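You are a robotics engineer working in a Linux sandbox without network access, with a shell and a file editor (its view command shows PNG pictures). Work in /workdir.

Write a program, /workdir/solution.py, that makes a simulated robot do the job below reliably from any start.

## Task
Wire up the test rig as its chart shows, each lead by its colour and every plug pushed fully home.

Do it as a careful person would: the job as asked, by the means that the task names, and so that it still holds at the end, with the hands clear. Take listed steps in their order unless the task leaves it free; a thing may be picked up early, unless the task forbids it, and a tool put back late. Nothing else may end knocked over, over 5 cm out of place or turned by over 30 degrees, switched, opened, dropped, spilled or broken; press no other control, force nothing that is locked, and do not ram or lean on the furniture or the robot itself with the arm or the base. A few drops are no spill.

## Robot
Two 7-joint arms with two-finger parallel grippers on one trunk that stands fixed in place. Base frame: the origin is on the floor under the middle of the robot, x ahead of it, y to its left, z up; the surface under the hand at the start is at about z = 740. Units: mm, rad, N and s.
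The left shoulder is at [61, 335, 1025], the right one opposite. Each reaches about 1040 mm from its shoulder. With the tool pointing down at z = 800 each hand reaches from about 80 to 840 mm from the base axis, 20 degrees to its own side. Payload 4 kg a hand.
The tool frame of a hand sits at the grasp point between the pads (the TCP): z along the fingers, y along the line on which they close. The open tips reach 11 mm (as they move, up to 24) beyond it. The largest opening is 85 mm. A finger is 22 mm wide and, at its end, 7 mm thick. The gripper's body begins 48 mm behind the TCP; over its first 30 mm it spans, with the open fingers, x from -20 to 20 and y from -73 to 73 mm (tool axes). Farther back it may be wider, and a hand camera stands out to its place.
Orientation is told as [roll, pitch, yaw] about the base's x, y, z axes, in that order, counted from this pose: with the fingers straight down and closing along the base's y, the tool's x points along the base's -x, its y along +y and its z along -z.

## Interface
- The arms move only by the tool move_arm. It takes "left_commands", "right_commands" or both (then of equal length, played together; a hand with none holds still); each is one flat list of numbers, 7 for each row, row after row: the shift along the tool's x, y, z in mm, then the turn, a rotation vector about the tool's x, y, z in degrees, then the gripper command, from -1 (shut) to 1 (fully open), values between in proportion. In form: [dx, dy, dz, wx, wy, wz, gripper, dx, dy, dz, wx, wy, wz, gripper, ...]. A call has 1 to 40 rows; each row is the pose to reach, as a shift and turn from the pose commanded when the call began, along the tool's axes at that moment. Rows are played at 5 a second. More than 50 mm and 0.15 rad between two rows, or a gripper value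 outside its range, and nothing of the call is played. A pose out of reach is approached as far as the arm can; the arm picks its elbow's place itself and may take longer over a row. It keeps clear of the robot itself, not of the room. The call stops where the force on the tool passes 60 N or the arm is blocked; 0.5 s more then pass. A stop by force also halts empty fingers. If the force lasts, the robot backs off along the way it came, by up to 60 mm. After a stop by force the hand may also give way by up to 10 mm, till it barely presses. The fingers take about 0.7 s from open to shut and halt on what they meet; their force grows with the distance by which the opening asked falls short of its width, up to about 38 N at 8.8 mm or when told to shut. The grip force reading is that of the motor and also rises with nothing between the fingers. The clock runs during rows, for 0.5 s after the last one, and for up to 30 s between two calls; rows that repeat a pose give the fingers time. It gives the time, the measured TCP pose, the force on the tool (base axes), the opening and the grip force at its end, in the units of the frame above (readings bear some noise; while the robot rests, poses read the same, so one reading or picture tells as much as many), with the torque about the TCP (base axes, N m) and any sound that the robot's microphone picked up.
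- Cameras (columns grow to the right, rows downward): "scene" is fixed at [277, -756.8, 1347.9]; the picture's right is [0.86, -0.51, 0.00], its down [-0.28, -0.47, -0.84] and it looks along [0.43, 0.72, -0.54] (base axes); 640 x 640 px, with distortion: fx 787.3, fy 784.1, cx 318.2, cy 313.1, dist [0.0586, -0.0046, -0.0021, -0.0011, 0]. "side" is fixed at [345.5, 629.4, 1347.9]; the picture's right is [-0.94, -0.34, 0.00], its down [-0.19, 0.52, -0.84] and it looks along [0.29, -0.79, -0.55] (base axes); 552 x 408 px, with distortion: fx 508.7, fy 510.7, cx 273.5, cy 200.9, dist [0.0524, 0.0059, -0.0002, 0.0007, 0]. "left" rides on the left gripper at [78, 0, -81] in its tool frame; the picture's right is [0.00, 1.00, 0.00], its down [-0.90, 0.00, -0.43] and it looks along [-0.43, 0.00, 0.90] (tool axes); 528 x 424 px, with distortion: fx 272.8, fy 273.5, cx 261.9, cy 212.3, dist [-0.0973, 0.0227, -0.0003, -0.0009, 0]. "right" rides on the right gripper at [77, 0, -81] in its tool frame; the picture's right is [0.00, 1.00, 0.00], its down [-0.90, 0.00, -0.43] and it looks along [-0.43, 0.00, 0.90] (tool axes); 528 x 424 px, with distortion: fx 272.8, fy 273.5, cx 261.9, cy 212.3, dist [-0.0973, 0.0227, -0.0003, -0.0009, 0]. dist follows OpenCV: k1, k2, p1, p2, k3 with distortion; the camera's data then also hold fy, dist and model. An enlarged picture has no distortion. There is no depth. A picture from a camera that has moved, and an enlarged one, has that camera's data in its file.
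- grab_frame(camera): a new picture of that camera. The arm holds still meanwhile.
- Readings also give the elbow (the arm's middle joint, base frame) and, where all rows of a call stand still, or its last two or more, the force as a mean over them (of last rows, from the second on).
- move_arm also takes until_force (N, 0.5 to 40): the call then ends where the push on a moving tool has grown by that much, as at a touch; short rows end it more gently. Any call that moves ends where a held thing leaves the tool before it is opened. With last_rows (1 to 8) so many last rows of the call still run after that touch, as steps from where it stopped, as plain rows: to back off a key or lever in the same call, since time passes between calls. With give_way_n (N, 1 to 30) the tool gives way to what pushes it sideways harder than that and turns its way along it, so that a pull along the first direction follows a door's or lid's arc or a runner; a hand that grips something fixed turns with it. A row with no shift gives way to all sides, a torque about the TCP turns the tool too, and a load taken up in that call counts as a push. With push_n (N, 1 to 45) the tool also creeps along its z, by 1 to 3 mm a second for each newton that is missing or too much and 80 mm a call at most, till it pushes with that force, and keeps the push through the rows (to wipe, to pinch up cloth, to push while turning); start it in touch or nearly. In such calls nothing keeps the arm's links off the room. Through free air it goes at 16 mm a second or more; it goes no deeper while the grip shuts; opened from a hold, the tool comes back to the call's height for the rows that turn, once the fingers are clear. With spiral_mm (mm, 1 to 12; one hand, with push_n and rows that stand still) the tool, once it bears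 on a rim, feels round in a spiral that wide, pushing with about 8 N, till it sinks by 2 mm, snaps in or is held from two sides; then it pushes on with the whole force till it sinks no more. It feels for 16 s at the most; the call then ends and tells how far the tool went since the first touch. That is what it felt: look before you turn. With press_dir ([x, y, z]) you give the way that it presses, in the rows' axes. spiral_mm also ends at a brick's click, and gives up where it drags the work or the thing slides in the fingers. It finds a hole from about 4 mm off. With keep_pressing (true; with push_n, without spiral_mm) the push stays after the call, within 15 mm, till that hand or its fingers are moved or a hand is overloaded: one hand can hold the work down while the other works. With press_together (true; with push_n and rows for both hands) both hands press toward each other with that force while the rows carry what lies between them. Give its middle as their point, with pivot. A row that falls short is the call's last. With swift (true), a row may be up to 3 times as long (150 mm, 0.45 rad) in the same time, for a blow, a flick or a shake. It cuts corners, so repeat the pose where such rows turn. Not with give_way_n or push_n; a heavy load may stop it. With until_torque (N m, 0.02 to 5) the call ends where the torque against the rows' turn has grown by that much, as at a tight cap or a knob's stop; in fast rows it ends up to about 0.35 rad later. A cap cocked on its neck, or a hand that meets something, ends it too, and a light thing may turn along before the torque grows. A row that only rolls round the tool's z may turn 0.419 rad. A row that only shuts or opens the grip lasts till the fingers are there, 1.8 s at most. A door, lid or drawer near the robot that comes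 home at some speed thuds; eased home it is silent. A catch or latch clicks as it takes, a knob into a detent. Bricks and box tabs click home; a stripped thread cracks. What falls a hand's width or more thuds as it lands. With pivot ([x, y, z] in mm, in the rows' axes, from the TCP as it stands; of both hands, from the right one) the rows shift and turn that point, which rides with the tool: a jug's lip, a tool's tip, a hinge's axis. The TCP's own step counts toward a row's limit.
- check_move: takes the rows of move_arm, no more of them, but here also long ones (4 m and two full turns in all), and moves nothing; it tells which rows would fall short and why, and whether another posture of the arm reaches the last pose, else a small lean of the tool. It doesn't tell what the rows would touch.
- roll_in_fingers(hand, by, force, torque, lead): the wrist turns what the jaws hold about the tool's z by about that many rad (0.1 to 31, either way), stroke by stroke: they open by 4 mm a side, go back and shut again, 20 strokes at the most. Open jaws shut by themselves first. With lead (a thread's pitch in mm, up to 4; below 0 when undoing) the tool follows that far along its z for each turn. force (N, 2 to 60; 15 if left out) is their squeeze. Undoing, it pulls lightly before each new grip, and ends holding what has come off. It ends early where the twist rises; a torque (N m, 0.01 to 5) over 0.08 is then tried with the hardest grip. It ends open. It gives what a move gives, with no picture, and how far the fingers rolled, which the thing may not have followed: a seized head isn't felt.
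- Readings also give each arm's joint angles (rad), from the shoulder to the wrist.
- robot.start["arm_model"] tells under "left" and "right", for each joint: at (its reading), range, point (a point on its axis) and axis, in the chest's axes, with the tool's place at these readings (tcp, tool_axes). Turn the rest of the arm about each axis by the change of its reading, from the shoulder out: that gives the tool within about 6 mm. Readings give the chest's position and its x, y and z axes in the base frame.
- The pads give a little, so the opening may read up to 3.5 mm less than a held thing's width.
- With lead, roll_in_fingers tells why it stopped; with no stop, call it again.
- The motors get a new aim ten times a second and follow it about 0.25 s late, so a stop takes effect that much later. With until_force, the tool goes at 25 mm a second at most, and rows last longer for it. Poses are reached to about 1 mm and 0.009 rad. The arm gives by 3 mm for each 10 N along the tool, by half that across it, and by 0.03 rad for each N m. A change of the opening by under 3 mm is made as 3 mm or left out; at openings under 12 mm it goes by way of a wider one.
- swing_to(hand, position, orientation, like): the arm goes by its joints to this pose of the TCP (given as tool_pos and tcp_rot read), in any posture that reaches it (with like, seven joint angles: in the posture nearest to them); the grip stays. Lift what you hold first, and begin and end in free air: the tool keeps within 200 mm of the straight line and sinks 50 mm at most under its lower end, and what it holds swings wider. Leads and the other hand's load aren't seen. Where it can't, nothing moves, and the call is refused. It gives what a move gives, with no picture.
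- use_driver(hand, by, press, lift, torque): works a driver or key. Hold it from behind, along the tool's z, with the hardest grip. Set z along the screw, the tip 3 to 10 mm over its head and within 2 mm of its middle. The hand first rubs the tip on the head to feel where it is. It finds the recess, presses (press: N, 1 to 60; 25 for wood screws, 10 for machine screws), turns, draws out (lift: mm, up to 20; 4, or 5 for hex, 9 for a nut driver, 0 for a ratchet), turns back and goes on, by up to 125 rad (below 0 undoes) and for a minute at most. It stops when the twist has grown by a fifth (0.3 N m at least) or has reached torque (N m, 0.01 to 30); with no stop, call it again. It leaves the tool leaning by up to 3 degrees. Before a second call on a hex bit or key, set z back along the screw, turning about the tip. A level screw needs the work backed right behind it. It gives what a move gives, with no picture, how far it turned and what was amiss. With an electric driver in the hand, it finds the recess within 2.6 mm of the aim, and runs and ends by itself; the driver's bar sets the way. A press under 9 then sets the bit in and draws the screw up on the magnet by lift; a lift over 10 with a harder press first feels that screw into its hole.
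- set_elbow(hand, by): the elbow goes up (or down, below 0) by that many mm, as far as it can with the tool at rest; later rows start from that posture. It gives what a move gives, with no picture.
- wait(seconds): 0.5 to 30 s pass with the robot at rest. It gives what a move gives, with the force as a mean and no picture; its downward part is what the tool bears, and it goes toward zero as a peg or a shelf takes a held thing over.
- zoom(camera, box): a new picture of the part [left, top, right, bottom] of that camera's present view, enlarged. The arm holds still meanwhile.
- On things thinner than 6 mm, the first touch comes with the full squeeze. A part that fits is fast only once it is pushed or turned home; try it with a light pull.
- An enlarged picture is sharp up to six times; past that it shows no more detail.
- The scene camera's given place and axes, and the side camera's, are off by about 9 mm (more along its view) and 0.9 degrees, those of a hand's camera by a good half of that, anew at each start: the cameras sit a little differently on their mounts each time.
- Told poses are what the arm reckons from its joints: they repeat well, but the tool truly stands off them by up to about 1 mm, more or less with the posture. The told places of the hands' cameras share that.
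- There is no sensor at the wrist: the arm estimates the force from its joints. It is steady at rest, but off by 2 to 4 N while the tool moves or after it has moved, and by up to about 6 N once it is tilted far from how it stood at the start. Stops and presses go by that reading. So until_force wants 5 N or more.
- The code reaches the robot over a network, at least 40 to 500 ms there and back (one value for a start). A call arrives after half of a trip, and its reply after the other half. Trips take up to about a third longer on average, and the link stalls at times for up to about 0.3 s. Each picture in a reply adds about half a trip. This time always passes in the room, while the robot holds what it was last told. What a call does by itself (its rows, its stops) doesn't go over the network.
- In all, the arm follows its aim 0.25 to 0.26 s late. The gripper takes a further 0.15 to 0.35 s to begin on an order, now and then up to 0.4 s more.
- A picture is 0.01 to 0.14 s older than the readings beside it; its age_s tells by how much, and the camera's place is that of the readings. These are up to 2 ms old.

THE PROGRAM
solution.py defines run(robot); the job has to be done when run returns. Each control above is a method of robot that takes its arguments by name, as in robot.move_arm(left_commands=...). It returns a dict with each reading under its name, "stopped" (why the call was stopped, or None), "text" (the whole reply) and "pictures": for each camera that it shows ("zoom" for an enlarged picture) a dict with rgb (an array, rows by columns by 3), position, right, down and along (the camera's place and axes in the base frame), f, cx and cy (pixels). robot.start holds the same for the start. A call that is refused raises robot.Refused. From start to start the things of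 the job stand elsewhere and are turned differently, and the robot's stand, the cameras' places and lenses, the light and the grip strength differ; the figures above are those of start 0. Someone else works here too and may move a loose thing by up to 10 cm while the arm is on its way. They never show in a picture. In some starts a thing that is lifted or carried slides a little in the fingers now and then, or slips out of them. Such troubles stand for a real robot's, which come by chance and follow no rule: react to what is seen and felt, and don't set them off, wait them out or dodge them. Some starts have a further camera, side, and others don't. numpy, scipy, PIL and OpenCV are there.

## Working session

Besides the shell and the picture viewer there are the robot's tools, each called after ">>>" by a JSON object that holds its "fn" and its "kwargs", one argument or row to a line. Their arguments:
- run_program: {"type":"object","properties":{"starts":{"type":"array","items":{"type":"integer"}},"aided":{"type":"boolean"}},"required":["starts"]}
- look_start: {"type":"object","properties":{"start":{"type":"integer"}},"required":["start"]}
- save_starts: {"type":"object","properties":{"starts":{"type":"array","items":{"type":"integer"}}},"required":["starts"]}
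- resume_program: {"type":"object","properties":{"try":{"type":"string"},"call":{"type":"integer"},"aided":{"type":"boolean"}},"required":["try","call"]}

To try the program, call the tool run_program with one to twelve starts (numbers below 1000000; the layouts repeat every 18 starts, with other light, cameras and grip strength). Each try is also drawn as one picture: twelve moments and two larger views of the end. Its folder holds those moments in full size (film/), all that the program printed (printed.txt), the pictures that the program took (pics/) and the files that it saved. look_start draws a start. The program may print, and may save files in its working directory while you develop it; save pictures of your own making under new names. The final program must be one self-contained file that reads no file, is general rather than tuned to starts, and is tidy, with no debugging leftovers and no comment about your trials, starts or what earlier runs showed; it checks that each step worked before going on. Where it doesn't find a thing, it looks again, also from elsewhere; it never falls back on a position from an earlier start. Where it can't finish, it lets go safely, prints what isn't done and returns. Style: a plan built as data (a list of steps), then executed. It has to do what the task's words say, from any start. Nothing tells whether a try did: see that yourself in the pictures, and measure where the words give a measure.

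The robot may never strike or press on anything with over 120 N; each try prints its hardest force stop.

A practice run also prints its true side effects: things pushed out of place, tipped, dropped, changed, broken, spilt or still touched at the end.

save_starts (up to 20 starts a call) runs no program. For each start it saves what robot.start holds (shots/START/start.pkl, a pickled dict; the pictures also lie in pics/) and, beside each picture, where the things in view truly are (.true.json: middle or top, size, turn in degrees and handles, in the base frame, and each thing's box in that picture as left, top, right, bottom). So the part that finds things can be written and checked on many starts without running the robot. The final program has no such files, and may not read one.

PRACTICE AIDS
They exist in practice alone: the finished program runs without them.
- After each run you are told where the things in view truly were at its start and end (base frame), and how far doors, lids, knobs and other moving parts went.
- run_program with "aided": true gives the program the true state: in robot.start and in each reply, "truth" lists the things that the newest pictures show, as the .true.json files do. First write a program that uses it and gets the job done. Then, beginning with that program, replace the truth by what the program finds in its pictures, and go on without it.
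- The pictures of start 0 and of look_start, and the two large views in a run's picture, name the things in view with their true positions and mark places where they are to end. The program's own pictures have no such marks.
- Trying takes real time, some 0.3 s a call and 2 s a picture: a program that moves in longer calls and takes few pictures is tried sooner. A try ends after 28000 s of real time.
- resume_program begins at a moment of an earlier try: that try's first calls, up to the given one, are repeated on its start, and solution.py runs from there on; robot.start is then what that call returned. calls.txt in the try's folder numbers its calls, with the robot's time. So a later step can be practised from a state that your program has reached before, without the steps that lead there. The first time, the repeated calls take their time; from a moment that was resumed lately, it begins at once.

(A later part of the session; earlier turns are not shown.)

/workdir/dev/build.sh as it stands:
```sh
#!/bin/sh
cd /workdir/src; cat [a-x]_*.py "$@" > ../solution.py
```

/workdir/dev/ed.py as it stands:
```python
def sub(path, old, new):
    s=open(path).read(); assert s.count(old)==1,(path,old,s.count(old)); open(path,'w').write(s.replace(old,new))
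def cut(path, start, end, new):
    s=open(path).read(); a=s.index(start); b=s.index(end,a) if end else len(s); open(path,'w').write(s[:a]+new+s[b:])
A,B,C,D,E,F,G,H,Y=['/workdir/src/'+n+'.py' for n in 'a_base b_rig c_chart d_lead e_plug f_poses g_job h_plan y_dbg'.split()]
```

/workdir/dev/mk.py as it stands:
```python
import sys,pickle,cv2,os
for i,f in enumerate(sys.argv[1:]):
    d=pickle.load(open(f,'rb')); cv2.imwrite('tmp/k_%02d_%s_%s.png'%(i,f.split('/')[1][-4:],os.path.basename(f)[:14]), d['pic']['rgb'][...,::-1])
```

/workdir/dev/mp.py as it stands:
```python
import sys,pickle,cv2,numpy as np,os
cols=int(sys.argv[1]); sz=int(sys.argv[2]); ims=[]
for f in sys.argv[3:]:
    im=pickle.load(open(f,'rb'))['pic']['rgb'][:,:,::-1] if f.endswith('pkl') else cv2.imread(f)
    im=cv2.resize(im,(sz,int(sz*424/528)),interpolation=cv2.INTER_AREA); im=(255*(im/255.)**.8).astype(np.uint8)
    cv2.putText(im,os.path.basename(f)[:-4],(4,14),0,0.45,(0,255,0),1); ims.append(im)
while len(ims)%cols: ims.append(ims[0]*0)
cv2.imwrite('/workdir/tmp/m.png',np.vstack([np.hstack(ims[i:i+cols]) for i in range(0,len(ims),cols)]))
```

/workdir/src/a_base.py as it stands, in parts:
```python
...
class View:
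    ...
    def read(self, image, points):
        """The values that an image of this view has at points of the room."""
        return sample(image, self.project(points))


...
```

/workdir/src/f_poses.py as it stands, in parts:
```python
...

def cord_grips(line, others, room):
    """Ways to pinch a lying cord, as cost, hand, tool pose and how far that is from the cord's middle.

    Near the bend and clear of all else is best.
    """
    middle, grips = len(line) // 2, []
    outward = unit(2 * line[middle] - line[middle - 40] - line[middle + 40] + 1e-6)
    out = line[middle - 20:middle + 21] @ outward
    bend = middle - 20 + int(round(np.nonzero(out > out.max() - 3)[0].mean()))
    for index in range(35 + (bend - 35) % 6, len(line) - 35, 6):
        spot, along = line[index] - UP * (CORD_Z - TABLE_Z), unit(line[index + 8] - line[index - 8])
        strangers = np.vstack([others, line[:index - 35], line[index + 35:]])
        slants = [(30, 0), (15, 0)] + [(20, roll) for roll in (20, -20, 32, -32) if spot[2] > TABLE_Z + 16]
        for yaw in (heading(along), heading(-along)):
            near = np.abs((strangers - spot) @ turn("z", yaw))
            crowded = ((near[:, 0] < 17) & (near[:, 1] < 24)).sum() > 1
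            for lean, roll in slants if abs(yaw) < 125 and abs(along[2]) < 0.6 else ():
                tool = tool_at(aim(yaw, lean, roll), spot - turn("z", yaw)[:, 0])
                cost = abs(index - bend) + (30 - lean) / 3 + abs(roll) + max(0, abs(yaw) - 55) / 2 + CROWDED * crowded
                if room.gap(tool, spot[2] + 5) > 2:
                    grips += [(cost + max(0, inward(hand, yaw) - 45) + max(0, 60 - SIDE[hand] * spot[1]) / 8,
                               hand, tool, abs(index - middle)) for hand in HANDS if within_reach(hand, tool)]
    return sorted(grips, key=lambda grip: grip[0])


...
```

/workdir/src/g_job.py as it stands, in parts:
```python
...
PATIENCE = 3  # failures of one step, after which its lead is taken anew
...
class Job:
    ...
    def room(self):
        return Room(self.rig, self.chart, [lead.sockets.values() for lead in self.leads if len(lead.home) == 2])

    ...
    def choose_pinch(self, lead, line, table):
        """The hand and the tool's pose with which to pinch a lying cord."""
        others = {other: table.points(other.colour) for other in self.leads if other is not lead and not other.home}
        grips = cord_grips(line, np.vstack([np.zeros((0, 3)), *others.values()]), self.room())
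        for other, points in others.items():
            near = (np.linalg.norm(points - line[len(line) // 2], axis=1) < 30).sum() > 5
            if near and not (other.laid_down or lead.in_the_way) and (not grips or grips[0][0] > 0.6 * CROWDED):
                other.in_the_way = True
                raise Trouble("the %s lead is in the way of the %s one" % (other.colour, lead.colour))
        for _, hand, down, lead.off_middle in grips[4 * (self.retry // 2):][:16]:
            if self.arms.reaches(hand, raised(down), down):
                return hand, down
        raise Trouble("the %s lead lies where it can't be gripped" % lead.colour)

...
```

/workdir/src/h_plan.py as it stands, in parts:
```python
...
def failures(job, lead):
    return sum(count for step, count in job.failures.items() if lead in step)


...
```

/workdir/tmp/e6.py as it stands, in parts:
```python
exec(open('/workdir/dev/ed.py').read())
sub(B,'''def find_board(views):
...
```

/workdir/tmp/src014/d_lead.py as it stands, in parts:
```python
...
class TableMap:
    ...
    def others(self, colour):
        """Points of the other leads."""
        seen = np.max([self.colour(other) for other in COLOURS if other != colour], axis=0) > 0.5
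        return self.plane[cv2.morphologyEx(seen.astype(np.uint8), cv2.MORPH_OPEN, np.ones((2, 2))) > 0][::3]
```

View /workdir/tmp/m.png

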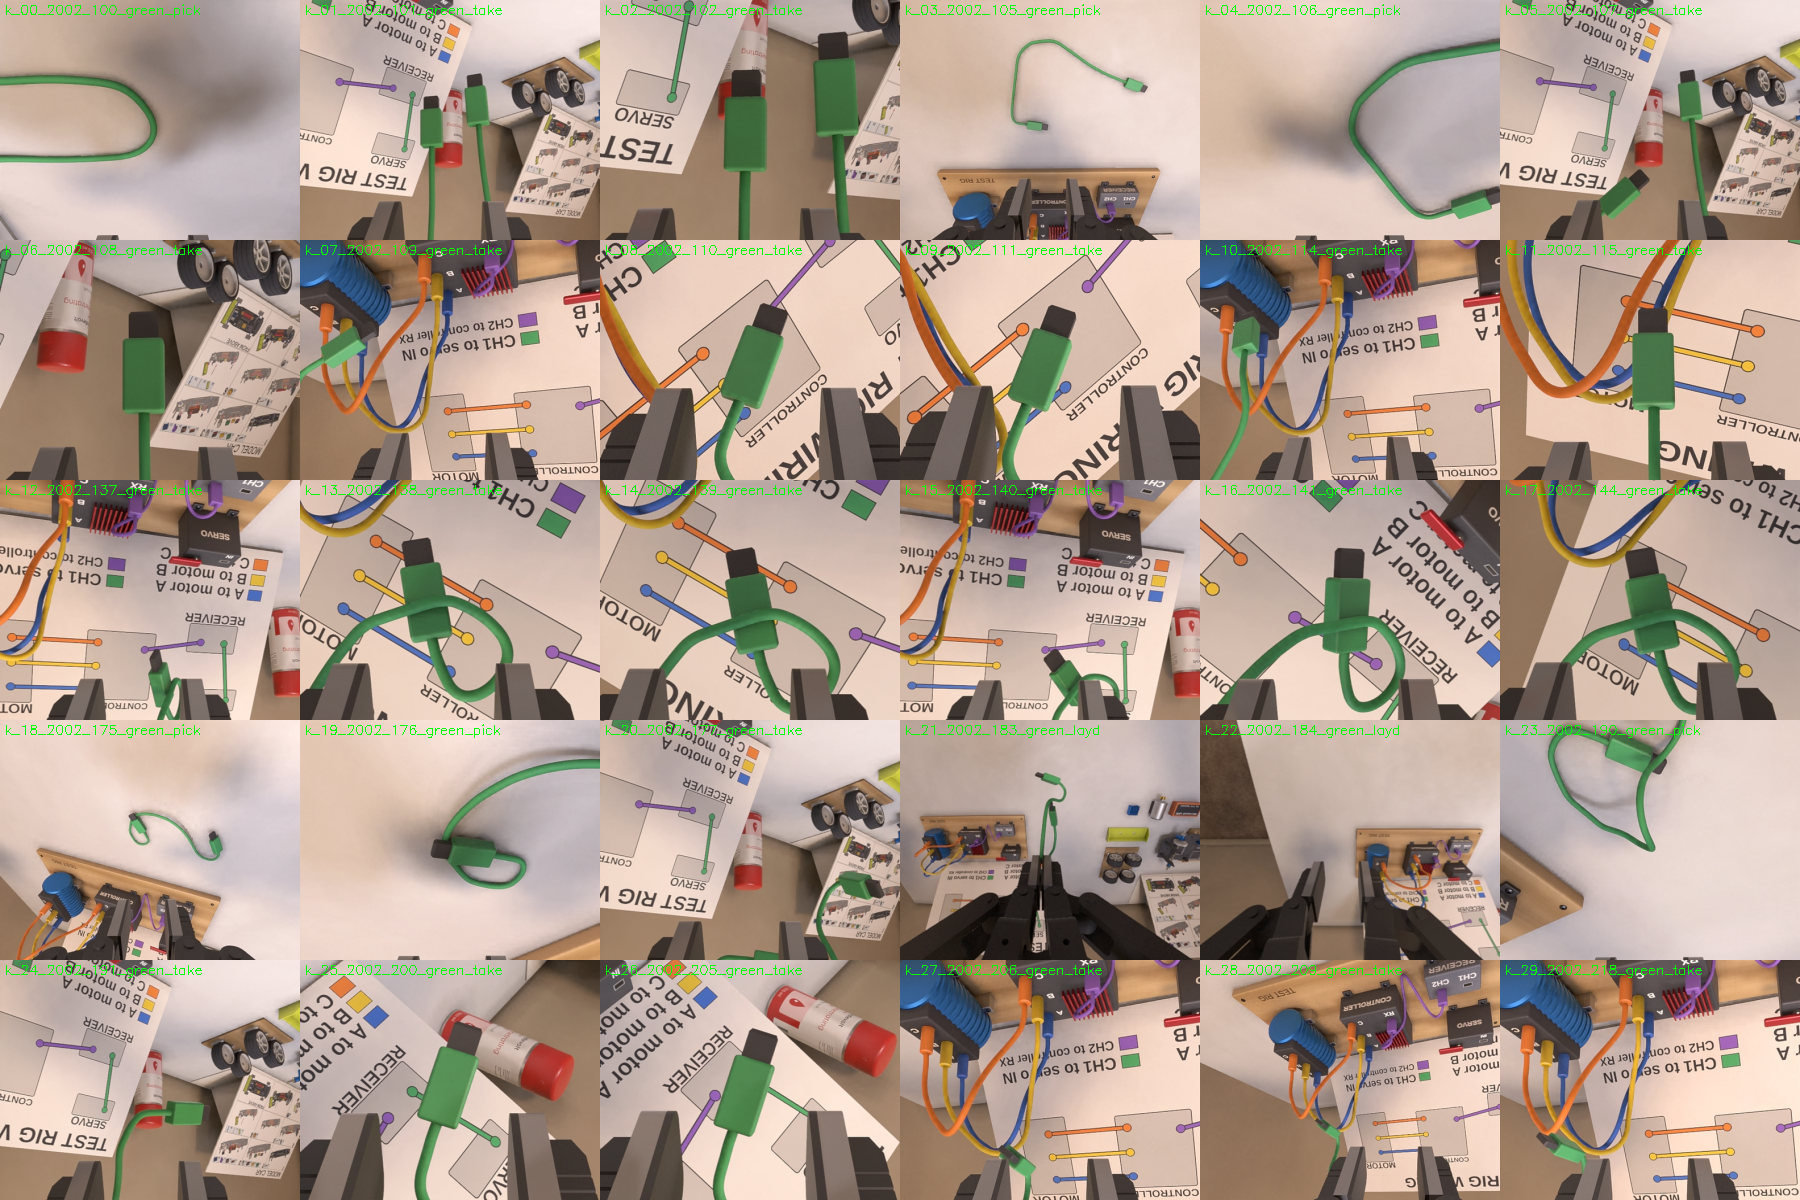

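```bash
cd /workdir; cat > /tmp/e.py <<'EOF'
exec(open('/workdir/dev/ed.py').read())
sub(F,'''def cord_grips(line, others, room):
    """Ways to pinch a lying cord, as cost, hand, tool pose and how far that is from the cord's middle.

    Near the bend and clear of all else is best.
    """''','''def cord_grips(line, others, room, aside):
    """Ways to pinch a lying cord, as cost, hand, tool pose and how far that is from the cord's middle.

    Clear of all else is best, and at the bend unless a distance from the middle is asked for.
    """''')
sub(F,'''        slants = [(30, 0), (15, 0)]''','''        astray = abs(abs(index - middle) - aside) if aside else abs(index - bend)
        slants = [(30, 0), (15, 0)]''')
sub(F,'''cost = abs(index - bend) + (30''','''cost = astray + (30''')
sub(G,'''        """The hand and the tool's pose with which to pinch a lying cord."""
''','''        """The hand and the tool's pose with which to pinch a lying cord.

        If its plugs could not be taken, it is pinched nearer to one end, so that they hang apart.
        """
        aside = 38 * (self.failures[Job.take_first, lead] + self.failures[Job.take_second, lead] >= PATIENCE)
''')
sub(G,'''*others.values()]), self.room())''','''*others.values()]), self.room(), aside)''')
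EOF
python3 /tmp/e.py; grep -n "cord_grips" src/*.py; cat > src/y_off.py <<'EOF'

_cg = cord_grips
def cord_grips(line, others, room, aside):
    return _cg(line, others, room, 38)
EOF
sh dev/build.sh y_dbg.py; cat src/y_dbg.py | head -110
```

```text
src/f_poses.py:94:def cord_grips(line, others, room, aside):
src/g_job.py:166:        grips = cord_grips(line, np.vstack([np.zeros((0, 3)), *others.values()]), self.room(), aside)
src/y_dbg.py:70:def cord_grips(*a, _old=cord_grips):
import pickle, functools, traceback
np.set_printoptions(precision=1, suppress=True, linewidth=200)
DBG = dict(n=0, step='', job=None, calls=0)
def _L():
    st = DBG['job'].step
    return st[1] if st and len(st) > 1 else None
def _t(): return DBG['job'].arms.readings['time_s']
def keep(name, v, extra=None):
    pickle.dump(dict(extra=extra, pic=dict(rgb=v.rgb, right=v.told[:3,0], down=v.told[:3,1], along=v.told[:3,2], position=v.told[:3,3], f=v.focal[0], fy=v.focal[1], cx=v.centre[0], cy=v.centre[1], dist=v.dist), hand=v.hand, tools=v.tools, widths=v.widths, white=v.camera.white, seat=v.camera.seat), open(name + '.pkl', 'wb'))
    return v
def tplugs(a, colour):
    return [(np.array(t['centre']), t['yaw'], t['tilt']) for t in a.readings.get('truth', []) if t['name'] == colour + ' plug']
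def notes(a):
    return [l[:260] for l in a.readings.get('text', '').split('\n') if not l.startswith(('left_', 'right_', 'chest', 'time')) and 'joints allow' not in l]
def _view(self, hand, picture, _old=Arms.view):
    v = _old(self, hand, picture); DBG['n'] += 1; job = DBG['job']; c = _L().colour if _L() else ''
    return keep('%03d_%s_%s_%s' % (DBG['n'], c, DBG['step'], hand), v, dict(truth=tplugs(self, c), colour=c, rig=job.rig, chart=job.chart, held=dict(_L().held) if _L() else None, sockets=_L().sockets if _L() else None))
Arms.view = _view
def _note(self, reply, _old=Arms.note):
    r = _old(self, reply); DBG['calls'] += 1
    for h in HANDS:
        q = np.array(self.readings[h + '_joint angles']); R = np.array(self.robot.start['arm_model'][h]['range']); m = np.minimum(q - R[:, 0], R[:, 1] - q); m[1] = min(m[1], q[1]); m[5] = min(m[5], q[5])
        DBG.setdefault('m' + h, []).append((float(round(m.min(), 2)), int(m.argmin()) + 1)); DBG.setdefault('e' + h, []).append(round(self.readings[h + '_elbow'][2]))
    n = [l for l in notes(self) if l and not l.startswith(('stops so far', 'Picture', 'picture'))]
    if n and (reply.get('stopped') or 'heard' in reply.get('text', '') or 'reach' in reply.get('text', '')): print('      ! c%d' % DBG['calls'], n)
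    if DBG.get('press') and DBG['press'] in _L().held:
        job, hand = DBG['job'], DBG['press']; lead = _L(); p = self.tool(hand) @ lead.held[hand]; s = job.seat_of(lead, hand)
        DBG.setdefault('log', []).append(('        tip', (carry(p, lead.kind.tip) - s[:3, 3]).round(2), 'rot', np.degrees(spin_of(p[:3, :3] @ s[:3, :3].T)), 'F', self.force(hand), 'cmd', self.commanded[hand][:3, 3] - self.tool(hand)[:3, 3], self.width(hand)))
    return r
Arms.note = _note
def _init(self, robot, _old=Job.__init__):
    _old(self, robot); DBG['job'] = self
Job.__init__ = _init
def _wrap(name, top):
    old = getattr(Job, name)
    @functools.wraps(old)
    def f(self, *a, **k):
        if top:
            DBG['step'] = name.replace('_', '') + ''.join(x[0].upper() for x in a if isinstance(x, str))
            print('[%.0f s c%d p%d] %s %s %s' % (_t(), DBG['calls'], DBG['n'], name, _L().colour if _L() else '', [x for x in a if isinstance(x, str)]), 'w', self.arms.width('left'), self.arms.width('right'))
        if name == 'press': DBG['press'] = a[1]
        if name == 'settle': DBG['press'] = a[0]
        try: r = old(self, *a, **k)
        finally: DBG['press'] = None
        if name == 'press':
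            log = DBG.pop('log', [])
            for l in (log if not r else [log[max(0, len(log) - 3)], log[-1]]): print(*l)
            print('    pressed', r, len(log))
        if name == 'standing': print('    standing', a[1].hand, ['%s%s %.1f' % (l.colour[0], h[0], v) for (l, h), v in r.items()])
        if name == 'choose_grip': print('    choice', 'FACE %d' % heading(r[0][:3, 0]) if r[0] is not None else '', 'tool z', r[1][:3, 2] * 100, 'yaw %d' % heading(np.cross(r[1][:3, 1], UP)))
        if top: print('    margins', [(min(DBG.pop('m' + h, [9])), min(DBG.pop('e' + h, [9]))) for h in HANDS])
        if name == 'fit_held' and r is not None:
            t = inverse(r) @ self.arms.tool(a[1]); tr = min(tplugs(self.arms, a[0].colour), key=lambda p: np.linalg.norm(p[0] - r[:3, 3]), default=None)
            print('    held', a[1], 'corner', carry(t, PAD_CORNER), 'lean %.1f' % np.degrees(np.arctan2(t[0, 2], -t[2, 2])), 'agree', DBG['agree'], 'err', tr and carry(r, [0, 0, 5.5]) - tr[0])
        elif name == 'fit_held': print('    held NONE', DBG['agree'])
        if name == 'survey_rig': print('    rig', self.rig[:3, 3], heading(self.rig[:3, 0]))
        return r
    setattr(Job, name, f)
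for _n in dir(Job):
    if _n in ('survey_rig', 'read_wiring', 'pick_up', 'take_first', 'take_second', 'measure_plugs', 'plug_in', 'inspect', 'take_stock', 'stand_clear', 'lay_down', 'unplug', 'push_home', 'relocate_rig', 'drag_clear'): _wrap(_n, True)
    if _n in ('press', 'settle', 'fit_held', 'socket_views', 'standing', 'choose_grip'): _wrap(_n, False)
def fit_plug(*a, _old=fit_plug, **k):
    r = _old(*a, **k); DBG['agree'] = ['%d/%d' % (x.sum(), len(x)) for x in r[1]]; return r
def find_plugs(view, colour, kind, guess, reach, _old=find_plugs):
    r = _old(view, colour, kind, guess, reach); tr = tplugs(DBG['job'].arms, colour); R = turn('z', heading(guess[:3, 0])).T
    print('    p%d plugs' % DBG['n'], [(R @ (p[:3, 3] - guess[:3, 3]), 'tilt', R @ p[:3, 2] * 57, 'yaw %d' % wrap(heading(p[:3, 0]) - heading(guess[:3, 0])), 'err', min((R @ (carry(p, [0, 0, 5.5]) - t[0]) for t in tr), key=np.linalg.norm, default=None)) for p in r], 'true', [R @ (t[0] - guess[:3, 3] - [0, 0, 5.5]) for t in tr] if len(r) < 1 else '')
    return r
def cord_shift(*a, _old=cord_shift):
    r = _old(*a); print('    cord shift', r, 'at', a[2].mean(0)); return r
def cord_grips(*a, _old=cord_grips):
    r = _old(*a); print('    line', len(a[0]), 'z', a[0][::30, 2].round(), 'grips', [(round(c), h[0], round(heading(-t[:3, 0])), o) for c, h, t, o in r[:3]]); return r
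def find_rings(view, rig, reach, names=SOCKETS, least=0.68, _old=find_rings):
    r = _old(view, rig, reach, names, least)
    if len(names) == 1: print('    ring', view.hand, [((p - view.project(carry(rig, SOCKETS[n]))) / view.scale(carry(rig, SOCKETS[n]))) for n, p in r.items()])
    return r
def detours(*a, _old=detours):
    print('    DETOUR'); return _old(*a)
def _spread(self, hand, _old=Arms.spread_elbow):
    n, z, T = DBG['calls'], self.readings[hand + '_elbow'][2], self.tool(hand); _old(self, hand)
    if DBG['calls'] > n: print('    elbow', hand, z, '->', self.readings[hand + '_elbow'][2], (self.tool(hand) - T)[:3, 3], self.joints(hand))
Arms.spread_elbow = _spread
def _grip(self, hand, opening, _old=Arms.grip):
    w = _old(self, hand, opening); print('    grip', hand, opening, '->', w, 'corner', carry(self.tool(hand), PAD_CORNER)); return w
Arms.grip = _grip
def _lag(self, hand, _old=Arms.lag):
    r = _old(self, hand); DBG.setdefault('lag', []).append(r); return r
Arms.lag = _lag
def _move(self, *w, _old=Arms.move, **k):
    try: return _old(self, *w, **k)
    except Trouble as e:
        print('    MOVE', e, traceback.extract_stack()[-2].name, traceback.extract_stack()[-2].lineno, [(h, w[-1][h][:3, 3] - self.tool(h)[:3, 3], round(stretch(h, w[-1][h])), np.array(self.readings[h + '_joint angles'])) for h in w[-1]]); raise
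Arms.move = _move

def execute(job, plan, _old=execute):
    try: _old(job, plan)
    except (ValueError, IndexError, cv2.error): traceback.print_exc(file=__import__('sys').stdout); raise
    except Exception as e: DBG.setdefault('setbacks', []).append('%.0fs %s: %s' % (_t(), DBG['step'], str(e)[:70])); raise
def run(robot, _old=run):
    import sys; out = sys.stdout; sys.stdout = open('log.txt', 'w', buffering=1)
    try: _old(robot)
    finally: sys.stdout = out
    print(open('log.txt').read().splitlines()[-1][:200]); print('SETBACKS', len(DBG.get('setbacks', [])), *DBG.get('setbacks', [])[:8], sep='\n  '); print('HOME', [len(l.home) for l in DBG['job'].leads], 'lag', np.percentile(DBG['lag'], [50, 90, 100]))
```

```bash
cd /workdir; sh dev/build.sh y_dbg.py y_off.py
```

```text
(no output)
```

>>> {"fn": "run_program", "kwargs": {
  "starts": [2021,2013,2016,2018]
}}

```text
start 2021: the program ran to its end; ended at 752 s after 601 calls; force stops 0; side effects: none; picture: runs/046_start2021/film.png
truly, at the start (base frame, mm): blue lead middle [850.0, -382.0, 743.0]; blue plug middle [794.0, -328.0, 745.0], turned 31.0 degrees; blue plug middle [830.0, -306.0, 745.0], turned 31.0 degrees; yellow lead middle [506.0, -247.0, 743.0]; yellow plug middle [531.0, -173.0, 745.0], turned -34.0 degrees; yellow plug middle [566.0, -196.0, 745.0], turned -33.0 degrees; orange lead middle [439.0, -256.0, 743.0]; orange plug middle [435.0, -178.0, 745.0], turned -13.0 degrees; orange plug middle [476.0, -187.0, 745.0], turned -13.0 degrees; green lead middle [655.0, 231.0, 743.0]; green plug middle [674.0, 166.0, 743.0], turned 37.0 degrees; green plug middle [704.0, 172.0, 743.0], turned 28.0 degrees; purple lead middle [613.0, 205.0, 743.0]; purple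 plug middle [591.0, 135.0, 743.0], turned -1.0 degrees; purple plug middle [630.0, 133.0, 744.0], turned -4.0 degrees; motor heatsink middle [560.0, 450.0, 749.0], turned -90.0 degrees
truly, at the end (base frame, mm): blue lead middle [690.0, -132.0, 880.0]; blue plug middle [693.0, -184.0, 823.0], turned 3.0 degrees; blue plug middle [693.0, -95.0, 794.0], turned 56.0 degrees; yellow lead middle [658.0, -130.0, 879.0]; yellow plug middle [665.0, -184.0, 824.0], turned 129.0 degrees; yellow plug middle [665.0, -95.0, 793.0], turned -177.0 degrees; orange lead middle [634.0, -133.0, 880.0]; orange plug middle [637.0, -184.0, 823.0], turned 2.0 degrees; orange plug middle [637.0, -95.0, 793.0], turned 56.0 degrees; green lead middle [666.0, 66.0, 802.0]; green plug middle [630.0, 56.0, 778.0], turned -89.0 degrees; green plug middle [705.0, 72.0, 808.0], turned -91.0 degrees; purple lead middle [656.0, 11.0, 846.0]; purple plug middle [630.0, 27.0, 778.0], turned -90.0 degrees; purple plug middle [643.0, -41.0, 794.0], turned -90.0 degrees; motor heatsink middle [560.0, 450.0, 749.0], turned -90.0 degrees
done: all leads are plugged in as the chart shows
SETBACKS
  4
  177s takesecond: the right hand fell short of its aim
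  183s takesecond: the yellow plug hangs where it can't be taken
  192s takesecond: no yellow plug hangs in sight
  676s measureplugs: the green plug sits badly in the left hand
HOME [2, 2, 2, 2, 2] lag [ 0.7  1.2 36.1]

start 2013: the program ran to its end; ended at 722 s after 587 calls; force stops 0; side effects: none; picture: runs/046_start2013/film.png
truly, at the start (base frame, mm): blue lead middle [749.0, -351.0, 743.0]; blue plug middle [721.0, -278.0, 745.0], turned 5.0 degrees; blue plug middle [763.0, -274.0, 745.0], turned 5.0 degrees; yellow lead middle [629.0, -308.0, 743.0]; yellow plug middle [639.0, -230.0, 745.0], turned -23.0 degrees; yellow plug middle [678.0, -246.0, 745.0], turned -22.0 degrees; orange lead middle [484.0, -258.0, 743.0]; orange plug middle [480.0, -180.0, 745.0], turned -13.0 degrees; orange plug middle [521.0, -189.0, 745.0], turned -13.0 degrees; green lead middle [750.0, 272.0, 742.0]; green plug middle [724.0, 203.0, 743.0], turned -4.0 degrees; green plug middle [766.0, 200.0, 743.0], turned -4.0 degrees; purple lead middle [586.0, 307.0, 742.0]; purple plug middle [547.0, 244.0, 743.0], turned -16.0 degrees; purple plug middle [588.0, 232.0, 743.0], turned -16.0 degrees
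truly, at the end (base frame, mm): blue lead middle [693.0, -82.0, 880.0]; blue plug middle [693.0, -134.0, 824.0], turned 2.0 degrees; blue plug middle [693.0, -45.0, 793.0], turned 54.0 degrees; yellow lead middle [656.0, -83.0, 879.0]; yellow plug middle [665.0, -45.0, 794.0], turned 9.0 degrees; yellow plug middle [665.0, -134.0, 824.0], turned -54.0 degrees; orange lead middle [631.0, -85.0, 877.0]; orange plug middle [637.0, -45.0, 793.0], turned 61.0 degrees; orange plug middle [637.0, -134.0, 823.0], turned -10.0 degrees; green lead middle [676.0, 93.0, 853.0]; green plug middle [705.0, 123.0, 808.0], turned -90.0 degrees; green plug middle [630.0, 106.0, 778.0], turned -89.0 degrees; purple lead middle [660.0, 60.0, 844.0]; purple plug middle [630.0, 76.0, 778.0], turned -89.0 degrees; purple plug middle [643.0, 9.0, 794.0], turned -91.0 degrees; motor heatsink middle [560.0, 500.0, 749.0], turned -90.0 degrees
done: all leads are plugged in as the chart shows
SETBACKS
  9
  33s pickup: the fingers met something over the blue cord
  68s pickup: the right hand fell short of its aim
  209s takesecond: the yellow plug hangs where it can't be taken
  215s takesecond: the yellow plug hangs where it can't be taken
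  222s takesecond: the yellow plug hangs where it can't be taken
  393s takesecond: the orange plug hangs where it can't be taken
  398s takesecond: the orange plug hangs where it can't be taken
  430s measureplugs: the orange plug sits badly in the right hand
HOME [2, 2, 2, 2, 2] lag [ 0.8  1.2 36.1]

start 2016: the program ran to its end; ended at 556 s after 522 calls; force stops 0; side effects: none; picture: runs/046_start2016/film.png
truly, at the start (base frame, mm): blue lead middle [808.0, -359.0, 743.0]; blue plug middle [824.0, -283.0, 745.0], turned -27.0 degrees; blue plug middle [862.0, -302.0, 745.0], turned -27.0 degrees; yellow lead middle [668.0, -389.0, 743.0]; yellow plug middle [677.0, -311.0, 745.0], turned -22.0 degrees; yellow plug middle [716.0, -326.0, 745.0], turned -22.0 degrees; orange lead middle [471.0, -233.0, 743.0]; orange plug middle [481.0, -156.0, 745.0], turned -23.0 degrees; orange plug middle [519.0, -172.0, 745.0], turned -23.0 degrees; green lead middle [711.0, 235.0, 742.0]; green plug middle [672.0, 171.0, 743.0], turned -14.0 degrees; green plug middle [713.0, 161.0, 743.0], turned -14.0 degrees; purple lead middle [468.0, 144.0, 742.0]; purple plug middle [488.0, 73.0, 743.0], turned 32.0 degrees; purple plug middle [523.0, 95.0, 743.0], turned 32.0 degrees; wiring chart middle [919.0, 17.0, 873.0], turned -85.0 degrees
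truly, at the end (base frame, mm): blue lead middle [697.0, -132.0, 880.0]; blue plug middle [693.0, -184.0, 824.0], turned 20.0 degrees; blue plug middle [693.0, -95.0, 794.0], turned 58.0 degrees; yellow lead middle [665.0, -132.0, 880.0]; yellow plug middle [665.0, -183.0, 824.0], turned 2.0 degrees; yellow plug middle [665.0, -95.0, 793.0], turned 54.0 degrees; orange lead middle [633.0, -134.0, 878.0]; orange plug middle [637.0, -95.0, 793.0], turned 59.0 degrees; orange plug middle [637.0, -183.0, 824.0], turned -12.0 degrees; green lead middle [679.0, 42.0, 851.0]; green plug middle [705.0, 72.0, 808.0], turned -92.0 degrees; green plug middle [630.0, 56.0, 778.0], turned -89.0 degrees; purple lead middle [635.0, -15.0, 791.0]; purple plug middle [643.0, -41.0, 794.0], turned -90.0 degrees; purple plug middle [630.0, 26.0, 778.0], turned -92.0 degrees; motor heatsink middle [560.0, 450.0, 749.0], turned -90.0 degrees
done: all leads are plugged in as the chart shows
SETBACKS
  4
  249s takesecond: the right hand fell short of its aim
  253s takesecond: the orange plug hangs where it can't be taken
  280s measureplugs: the orange plug sits badly in the right hand
  302s measureplugs: the orange plug sits badly in the right hand
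HOME [2, 2, 2, 2, 2] lag [ 0.7  1.2 33.5]

start 2018: the program ran to its end; ended at 565 s after 442 calls; force stops 0; side effects: none; picture: runs/046_start2018/film.png
truly, at the start (base frame, mm): blue lead middle [874.0, -287.0, 743.0]; blue plug middle [854.0, -211.0, 745.0], turned 0.0 degrees; blue plug middle [896.0, -211.0, 745.0], turned 0.0 degrees; yellow lead middle [650.0, -352.0, 743.0]; yellow plug middle [632.0, -276.0, 745.0], turned -3.0 degrees; yellow plug middle [674.0, -278.0, 745.0], turned -2.0 degrees; orange lead middle [522.0, -208.0, 743.0]; orange plug middle [504.0, -132.0, 745.0], turned -2.0 degrees; orange plug middle [546.0, -133.0, 745.0], turned -2.0 degrees; green lead middle [714.0, 264.0, 742.0]; green plug middle [697.0, 192.0, 743.0], turned 3.0 degrees; green plug middle [739.0, 194.0, 743.0], turned 3.0 degrees; purple lead middle [523.0, 163.0, 742.0]; purple plug middle [464.0, 118.0, 743.0], turned -37.0 degrees; purple plug middle [498.0, 93.0, 743.0], turned -37.0 degrees
truly, at the end (base frame, mm): blue lead middle [692.0, -81.0, 880.0]; blue plug middle [693.0, -134.0, 824.0], turned 9.0 degrees; blue plug middle [693.0, -45.0, 794.0], turned 58.0 degrees; yellow lead middle [665.0, -82.0, 880.0]; yellow plug middle [665.0, -134.0, 824.0], turned 3.0 degrees; yellow plug middle [665.0, -45.0, 794.0], turned 56.0 degrees; orange lead middle [636.0, -81.0, 880.0]; orange plug middle [637.0, -134.0, 824.0], turned 3.0 degrees; orange plug middle [637.0, -45.0, 793.0], turned 55.0 degrees; green lead middle [676.0, 89.0, 851.0]; green plug middle [705.0, 122.0, 808.0], turned -89.0 degrees; green plug middle [630.0, 106.0, 778.0], turned -89.0 degrees; purple lead middle [663.0, 61.0, 842.0];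 purple plug middle [630.0, 77.0, 778.0], turned -90.0 degrees; purple plug middle [643.0, 9.0, 794.0], turned -91.0 degrees; motor heatsink middle [560.0, 500.0, 749.0], turned -90.0 degrees
done: all leads are plugged in as the chart shows
SETBACKS
  1
  42s pickup: the right hand fell short of its aim
HOME [2, 2, 2, 2, 2] lag [ 0.7  1.2 57.4]
```

```bash
cd /workdir; cat > /tmp/e.py <<'EOF'
exec(open('/workdir/dev/ed.py').read())
sub(G,'''        If its plugs could not be taken, it is pinched nearer to one end, so that they hang apart.
        """
        aside = 38 * (self.failures[Job.take_first, lead] + self.failures[Job.take_second, lead] >= PATIENCE)
''','''        A limp cord whose plugs could not be taken is pinched nearer to one end, so that they hang apart.
        """
        missed = self.failures[Job.take_first, lead] + self.failures[Job.take_second, lead]
        aside = 38 * (lead.kind.flat and missed >= PATIENCE)
''')
EOF
python3 /tmp/e.py; sh dev/build.sh y_dbg.py; grep -n -E "fell short|met something" runs/046_start2013/log.txt runs/046_start2018/log.txt | cut -c1-260
```

```text
runs/046_start2013/log.txt:17:setback: the fingers met something over the blue cord
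runs/046_start2013/log.txt:27:    MOVE the right hand fell short of its aim pick_up 1380 [('right', array([ 1.8,  6.5, 32.9]), 752, array([ 0.3,  1.2, -1. ,  0. ,  1.6,  2. ,  1.6]))]
runs/046_start2013/log.txt:28:setback: the right hand fell short of its aim
runs/046_start2013/log.txt:312:    MOVE the left hand fell short of its aim pick_up 1380 [('left', array([ 2. , -7. , 35.4]), 754, array([ 0.4,  1.2, -1. ,  0. ,  1.6,  1.9,  1.6]))]
runs/046_start2013/log.txt:313:setback: the left hand fell short of its aim
runs/046_start2018/log.txt:19:    MOVE the right hand fell short of its aim pick_up 1380 [('right', array([ 3.7, 11.2, 56. ]), 761, array([ 0.2,  1.3, -1.2,  0. ,  1.6,  1.5,  2.2]))]
runs/046_start2018/log.txt:20:setback: the right hand fell short of its aim
```

>>> {"fn": "run_program", "kwargs": {
  "starts": [2021,2039,2057]
}}

```text
start 2021: the program ran to its end; ended at 571 s after 474 calls; force stops 0; side effects: none; picture: runs/047_start2021/film.png
truly, at the start (base frame, mm): blue lead middle [850.0, -382.0, 743.0]; blue plug middle [794.0, -328.0, 745.0], turned 31.0 degrees; blue plug middle [830.0, -306.0, 745.0], turned 31.0 degrees; yellow lead middle [506.0, -247.0, 743.0]; yellow plug middle [531.0, -173.0, 745.0], turned -34.0 degrees; yellow plug middle [566.0, -196.0, 745.0], turned -33.0 degrees; orange lead middle [439.0, -256.0, 743.0]; orange plug middle [435.0, -178.0, 745.0], turned -13.0 degrees; orange plug middle [476.0, -187.0, 745.0], turned -13.0 degrees; green lead middle [655.0, 231.0, 743.0]; green plug middle [674.0, 166.0, 743.0], turned 37.0 degrees; green plug middle [704.0, 172.0, 743.0], turned 28.0 degrees; purple lead middle [613.0, 205.0, 743.0]; purple plug middle [591.0, 135.0, 743.0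], turned -1.0 degrees; purple plug middle [630.0, 133.0, 744.0], turned -4.0 degrees; motor heatsink middle [560.0, 450.0, 749.0], turned -90.0 degrees
truly, at the end (base frame, mm): blue lead middle [694.0, -131.0, 880.0]; blue plug middle [693.0, -184.0, 824.0], turned 17.0 degrees; blue plug middle [693.0, -95.0, 793.0], turned 58.0 degrees; yellow lead middle [667.0, -131.0, 880.0]; yellow plug middle [665.0, -184.0, 823.0], turned 12.0 degrees; yellow plug middle [665.0, -95.0, 794.0], turned 53.0 degrees; orange lead middle [639.0, -131.0, 880.0]; orange plug middle [637.0, -184.0, 824.0], turned 2.0 degrees; orange plug middle [637.0, -95.0, 793.0], turned 53.0 degrees; green lead middle [675.0, 44.0, 854.0]; green plug middle [705.0, 72.0, 808.0], turned -90.0 degrees; green plug middle [630.0, 56.0, 778.0], turned -90.0 degrees; purple lead middle [658.0, 7.0, 847.0]; purple plug middle [630.0, 26.0, 778.0], turned -90.0 degrees; purple plug middle [643.0, -41.0, 794.0], turned -90.0 degrees; rear wing middle [649.0, 455.0, 751.0], turned 0.0 degrees
done: all leads are plugged in as the chart shows
SETBACKS
  1
  455s pickup: the fingers did not get the green cord
HOME [2, 2, 2, 2, 2] lag [0.7 1.2 3.9]

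start 2039: the program ran to its end; ended at 551 s after 450 calls; force stops 0; side effects: none; picture: runs/047_start2039/film.png
truly, at the start (base frame, mm): blue lead middle [850.0, -382.0, 743.0]; blue plug middle [794.0, -328.0, 745.0], turned 31.0 degrees; blue plug middle [830.0, -306.0, 745.0], turned 31.0 degrees; yellow lead middle [506.0, -247.0, 743.0]; yellow plug middle [531.0, -173.0, 745.0], turned -34.0 degrees; yellow plug middle [566.0, -196.0, 745.0], turned -33.0 degrees; orange lead middle [439.0, -256.0, 743.0]; orange plug middle [435.0, -178.0, 745.0], turned -13.0 degrees; orange plug middle [476.0, -187.0, 745.0], turned -13.0 degrees; green lead middle [655.0, 231.0, 743.0]; green plug middle [674.0, 166.0, 743.0], turned 37.0 degrees; green plug middle [704.0, 172.0, 743.0], turned 28.0 degrees; purple lead middle [613.0, 205.0, 743.0]; purple plug middle [591.0, 135.0, 743.0], turned -1.0 degrees; purple plug middle [630.0, 133.0, 744.0], turned -4.0 degrees; motor heatsink middle [560.0, 450.0, 749.0], turned -90.0 degrees
truly, at the end (base frame, mm): blue lead middle [694.0, -132.0, 880.0]; blue plug middle [693.0, -184.0, 823.0], turned 9.0 degrees; blue plug middle [693.0, -95.0, 794.0], turned 54.0 degrees; yellow lead middle [669.0, -132.0, 880.0]; yellow plug middle [665.0, -184.0, 824.0], turned 7.0 degrees; yellow plug middle [665.0, -95.0, 793.0], turned 52.0 degrees; orange lead middle [638.0, -132.0, 880.0]; orange plug middle [637.0, -184.0, 824.0], turned 13.0 degrees; orange plug middle [637.0, -95.0, 794.0], turned 52.0 degrees; green lead middle [674.0, 40.0, 851.0]; green plug middle [630.0, 56.0, 778.0], turned 90.0 degrees; green plug middle [705.0, 73.0, 808.0], turned 90.0 degrees; purple lead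 middle [661.0, 8.0, 845.0]; purple plug middle [630.0, 26.0, 778.0], turned -88.0 degrees; purple plug middle [643.0, -41.0, 794.0], turned -90.0 degrees; rear wing middle [649.0, 455.0, 751.0], turned 0.0 degrees
done: all leads are plugged in as the chart shows
SETBACKS
  1
  177s measureplugs: stopped in row 5 (left hand): the held thing left the tool; the comman
HOME [2, 2, 2, 2, 2] lag [0.7 1.3 3.9]

start 2057: the program ran to its end; ended at 711 s after 537 calls; force stops 0; side effects: none; picture: runs/047_start2057/film.png
truly, at the start (base frame, mm): blue lead middle [850.0, -382.0, 743.0]; blue plug middle [794.0, -328.0, 745.0], turned 31.0 degrees; blue plug middle [830.0, -306.0, 745.0], turned 31.0 degrees; yellow lead middle [506.0, -247.0, 743.0]; yellow plug middle [531.0, -173.0, 745.0], turned -34.0 degrees; yellow plug middle [566.0, -196.0, 745.0], turned -33.0 degrees; orange lead middle [439.0, -256.0, 743.0]; orange plug middle [435.0, -178.0, 745.0], turned -13.0 degrees; orange plug middle [476.0, -187.0, 745.0], turned -13.0 degrees; green lead middle [655.0, 231.0, 743.0]; green plug middle [674.0, 166.0, 743.0], turned 37.0 degrees; green plug middle [704.0, 172.0, 743.0], turned 28.0 degrees; purple lead middle [613.0, 205.0, 743.0]; purple plug middle [591.0, 135.0, 743.0], turned -1.0 degrees; purple plug middle [630.0, 133.0, 744.0], turned -4.0 degrees; tail near stub axle middle [620.0, 625.0, 794.0], turned to 0.0 degrees (shut 0.0, open 360.0)
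truly, at the end (base frame, mm): blue lead middle [692.0, -131.0, 880.0]; blue plug middle [693.0, -184.0, 824.0], turned 11.0 degrees; blue plug middle [693.0, -95.0, 793.0], turned 56.0 degrees; yellow lead middle [667.0, -131.0, 880.0]; yellow plug middle [665.0, -184.0, 824.0], turned 8.0 degrees; yellow plug middle [665.0, -95.0, 794.0], turned 58.0 degrees; orange lead middle [641.0, -132.0, 880.0]; orange plug middle [637.0, -184.0, 824.0], turned 14.0 degrees; orange plug middle [637.0, -95.0, 793.0], turned 53.0 degrees; green lead middle [674.0, 46.0, 854.0]; green plug middle [630.0, 56.0, 778.0], turned -90.0 degrees; green plug middle [705.0, 72.0, 808.0], turned 90.0 degrees; purple lead middle [656.0, 8.0, 848.0]; purple plug middle [630.0, 26.0, 778.0], turned -89.0 degrees; purple plug middle [643.0, -41.0, 794.0], turned -91.0 degrees; motor heatsink middle [560.0, 450.0, 749.0], turned -90.0 degrees
truly, parts that move: tail near stub axle turns from 0 (shut) to 360 (open) degrees: 0 at the start, 0 to 0 on the way, 0 at the end
done: all leads are plugged in as the chart shows
SETBACKS
  4
  495s pickup: the green lead is not in sight
  535s takefirst: no green plug hangs in sight
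  545s takefirst: no green plug hangs in sight
  553s takefirst: the hands would touch
HOME [2, 2, 2, 2, 2] lag [0.7 1.2 2.6]
```

```bash
cd /workdir; for s in 2021 2039 2057; do echo == $s; awk '/pick_up purple/{f=1} f' runs/047_start$s/log.txt | grep -E "^\[|setback|line|cord shift|grip (left|right) 0" | cut -c1-220 | head -42; done; rm -f tmp/k_*; python3 dev/mk.py $(ls runs/047_start20{21,39}/*.pkl | grep -E "(purple|green)_pickup") $(ls runs/047_start2057/*.pkl | grep -E "purple_pickup|green_takefirst") $(ls runs/047_start2057/*.pkl | grep -E "green_pickup" | sed -n '1p;4p;$p'); python3 dev/mp.py 6 300 $(ls tmp/k_*.png | head -36)
```

```text
== 2021
[315 s c254 p58] pick_up purple [] w 16.6 16.3
    line 279 z [742. 742. 742. 742. 742. 742. 742. 742. 742. 742.] grips [(18, 'l', 52, 20), (23, 'l', 52, 20), (30, 'l', 68, 26)]
    cord shift [0. 2. 0.] at [607.8 237.  742. ]
      ! c260 ["stopped in row 10 (left hand): the force on the tool changed by as much as was asked; the commanded pose now lies on the row's line, as far along as the tool got"]
    grip left 0 -> 0.0 corner [596.7 247.4 739.9]
    grip left 0 -> 1.3 corner [597.9 250.7 740.3]
[340 s c268 p60] take_first purple [] w 1.3 23.7
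    grip right 0 -> 10.9 corner [ 550.3    5.5 1013.2]
[356 s c277 p62] take_second purple [] w 25.9 10.9
    grip left 0 -> 11.2 corner [558.2   6.  907.2]
[374 s c289 p66] measure_plugs purple [] w 11.2 10.9
[377 s c294 p70] plug_in purple ['right'] w 11.2 10.9
[405 s c318 p73] plug_in purple ['left'] w 10.9 17.6
[425 s c334 p75] pick_up green [] w 17.6 17.6
    line 272 z [746. 746. 748. 752. 755. 752. 746. 744. 745. 745.] grips [(42, 'l', -35, 44), (47, 'l', -35, 44), (48, 'l', -37, 50)]
    cord shift [ 2. -1.  0.] at [681.8 117.7 751.7]
      ! c344 ["stopped in row 10 (left hand): the force on the tool changed by as much as was asked; the commanded pose now lies on the row's line, as far along as the tool got"]
    grip left 0 -> 0.0 corner [675.8 113.5 747.2]
    grip left 0 -> 0.0 corner [680.2 112.6 748.3]
    grip left 0 -> 0.0 corner [672.6 116.2 747.3]
setback: the fingers did not get the green cord
[455 s c354 p79] take_stock  [] w 0.0 23.7
[461 s c357 p79] pick_up green [] w 25.9 23.7
    line 270 z [745. 745. 743. 742. 743. 744. 744. 744. 744.] grips [(49, 'l', -52, 40), (50, 'l', -58, 34), (51, 'l', -48, 46)]
    cord shift [2. 0. 0.] at [705.  153.3 743.5]
      ! c367 ["stopped in row 10 (left hand): the force on the tool changed by as much as was asked; the commanded pose now lies on the row's line, as far along as the tool got"]
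    grip left 0 -> 0.3 corner [709.9 157.9 740.4]
    grip left 0 -> 0.6 corner [712.4 154.5 740.1]
[490 s c375 p83] take_first green [] w 0.6 23.7
    grip right 0 -> 10.9 corner [ 556.9    7.2 1029.8]
[504 s c384 p85] take_second green [] w 25.9 10.9
    grip left 0 -> 11.2 corner [559.3   5.1 909.3]
[519 s c392 p87] measure_plugs green [] w 11.2 10.9
[521 s c397 p91] plug_in green ['right'] w 10.9 10.9
[544 s c415 p94] plug_in green ['left'] w 10.9 17.6
[563 s c431 p96] inspect  [] w 17.6 17.6
[566 s c436 p100] stand_clear  [] w 17.6 17.6
== 2039
[336 s c260 p59] pick_up purple [] w 16.8 16.8
    line 281 z [742. 742. 742. 742. 742. 742. 742. 742. 742. 742.] grips [(12, 'l', 33, 14), (17, 'l', 33, 14), (18, 'l', 52, 20)]
    cord shift [0.  1.5 0. ] at [609.6 238.3 742. ]
      ! c266 ["stopped in row 10 (left hand): the force on the tool changed by as much as was asked; the commanded pose now lies on the row's line, as far along as the tool got"]
    grip left 0 -> 1.6 corner [601.5 252.2 740.6]
[355 s c270 p61] take_first purple [] w 1.2 24.1
    grip right 0 -> 11.2 corner [ 552.4    1.9 1010.6]
[371 s c279 p63] take_second purple [] w 26.4 11.2
    grip left 0 -> 10.8 corner [560.6   7.3 903. ]
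[384 s c286 p65] measure_plugs purple [] w 10.8 10.8
[387 s c291 p69] plug_in purple ['right'] w 10.8 11.2
[415 s c315 p74] plug_in purple ['left'] w 10.8 17.9
[440 s c339 p80] pick_up green [] w 17.6 17.9
    line 273 z [742. 742. 742. 742. 742. 742. 742. 742. 742. 742.] grips [(14, 'l', 73, 2), (30, 'l', -42, 28), (32, 'l', -53, 22)]
    cord shift [-0.5  2.   0. ] at [712.5 143.9 742. ]
      ! c345 ["stopped in row 10 (left hand): the force on the tool changed by as much as was asked; the commanded pose now lies on the row's line, as far along as the tool got"]
    grip left 0 -> 1.2 corner [725.3 138.9 740.7]
[460 s c349 p82] take_first green [] w 0.8 24.1
    grip right 0 -> 11.2 corner [ 567.3   -3.1 1022.6]
[476 s c358 p84] take_second green [] w 25.6 10.8
    grip left 0 -> 11.2 corner [563.1   3.1 910.7]
[490 s c366 p86] measure_plugs green [] w 11.2 11.2
[493 s c371 p90] plug_in green ['right'] w 11.2 10.8
[520 s c392 p93] plug_in green ['left'] w 11.2 17.9
[544 s c411 p95] inspect  [] w 17.9 17.9
[546 s c416 p99] stand_clear  [] w 17.9 17.9
== 2057
[349 s c256 p59] pick_up purple [] w 17.1 16.7
    line 279 z [742. 742. 742. 742. 742. 742. 742. 742. 742. 742.] grips [(18, 'l', 52, 20), (23, 'l', 52, 20), (30, 'l', 68, 26)]
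    cord shift [0. 0. 0.] at [606.8 236.3 742. ]
      ! c262 ["stopped in row 10 (left hand): the force on the tool changed by as much as was asked; the commanded pose now lies on the row's line, as far along as the tool got"]
    grip left 0 -> 1.2 corner [595.7 245.  740.5]
[369 s c266 p61] take_first purple [] w 0.9 23.9
    grip right 0 -> 10.8 corner [ 549.     8.1 1007.8]
[386 s c275 p63] take_second purple [] w 25.7 10.8
    grip left 0 -> 11.2 corner [557.4   4.5 904.5]
[401 s c283 p65] measure_plugs purple [] w 11.2 10.8
[404 s c288 p69] plug_in purple ['right'] w 10.8 10.8
[430 s c309 p72] plug_in purple ['left'] w 10.8 18.0
[451 s c326 p74] pick_up green [] w 18.0 18.0
setback: the green lead is not in sight
[495 s c361 p93] take_stock  [] w 23.9 23.9
[495 s c361 p93] pick_up green [] w 23.9 23.9
    line 139 z [758. 744. 744. 745. 745.] grips [(13, 'l', 57, 12), (18, 'l', 57, 12), (19, 'l', 57, 18)]
    cord shift [0. 1. 0.] at [584.4 117.2 744.5]
    grip left 0 -> 1.9 corner [584.4 117.1 740.5]
[525 s c379 p99] take_first green [] w 1.9 23.9
setback: no green plug hangs in sight
[535 s c386 p102] take_stock  [] w 1.9 26.7
[535 s c386 p102] take_first green [] w 1.9 26.7
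setback: no green plug hangs in sight
[545 s c393 p105] take_stock  [] w 1.9 26.7
[545 s c393 p105] take_first green [] w 1.9 26.7
setback: the hands would touch
[553 s c398 p107] take_stock  [] w 1.9 26.7
[553 s c398 p107] lay_down green [] w 1.9 26.7
[575 s c408 p109] pick_up green [] w 26.0 26.7
    line 134 z [756. 744. 744. 745. 756.] grips [(8, 'l', 1, 30), (8, 'l', 0, 30), (13, 'l', 1, 30)]
    cord shift [2. 0. 0.] at [440.7  97.1 745.3]
      ! c423 ["stopped in row 10 (left hand): the force on the tool changed by as much as was asked; the commanded pose now lies on the row's line, as far along as the tool got"]
    grip left 0 -> 1.6 corner [438.   97.5 740.3]
[608 s c428 p115] take_first green [] w 1.6 23.9
    grip right 0 -> 11.2 corner [ 569.8  -17.3 1085.7]
[629 s c441 p119] take_second green [] w 26.4 11.2
    grip left 0 -> 11.2 corner [597.6 -12.  893.7]
[645 s c449 p121] measure_plugs green [] w 11.2 11.2
[648 s c454 p125] plug_in green ['right'] w 10.8 11.2
[676 s c475 p128] plug_in green ['left'] w 11.2 18.0
[702 s c494 p130] inspect  [] w 18.0 18.0
```

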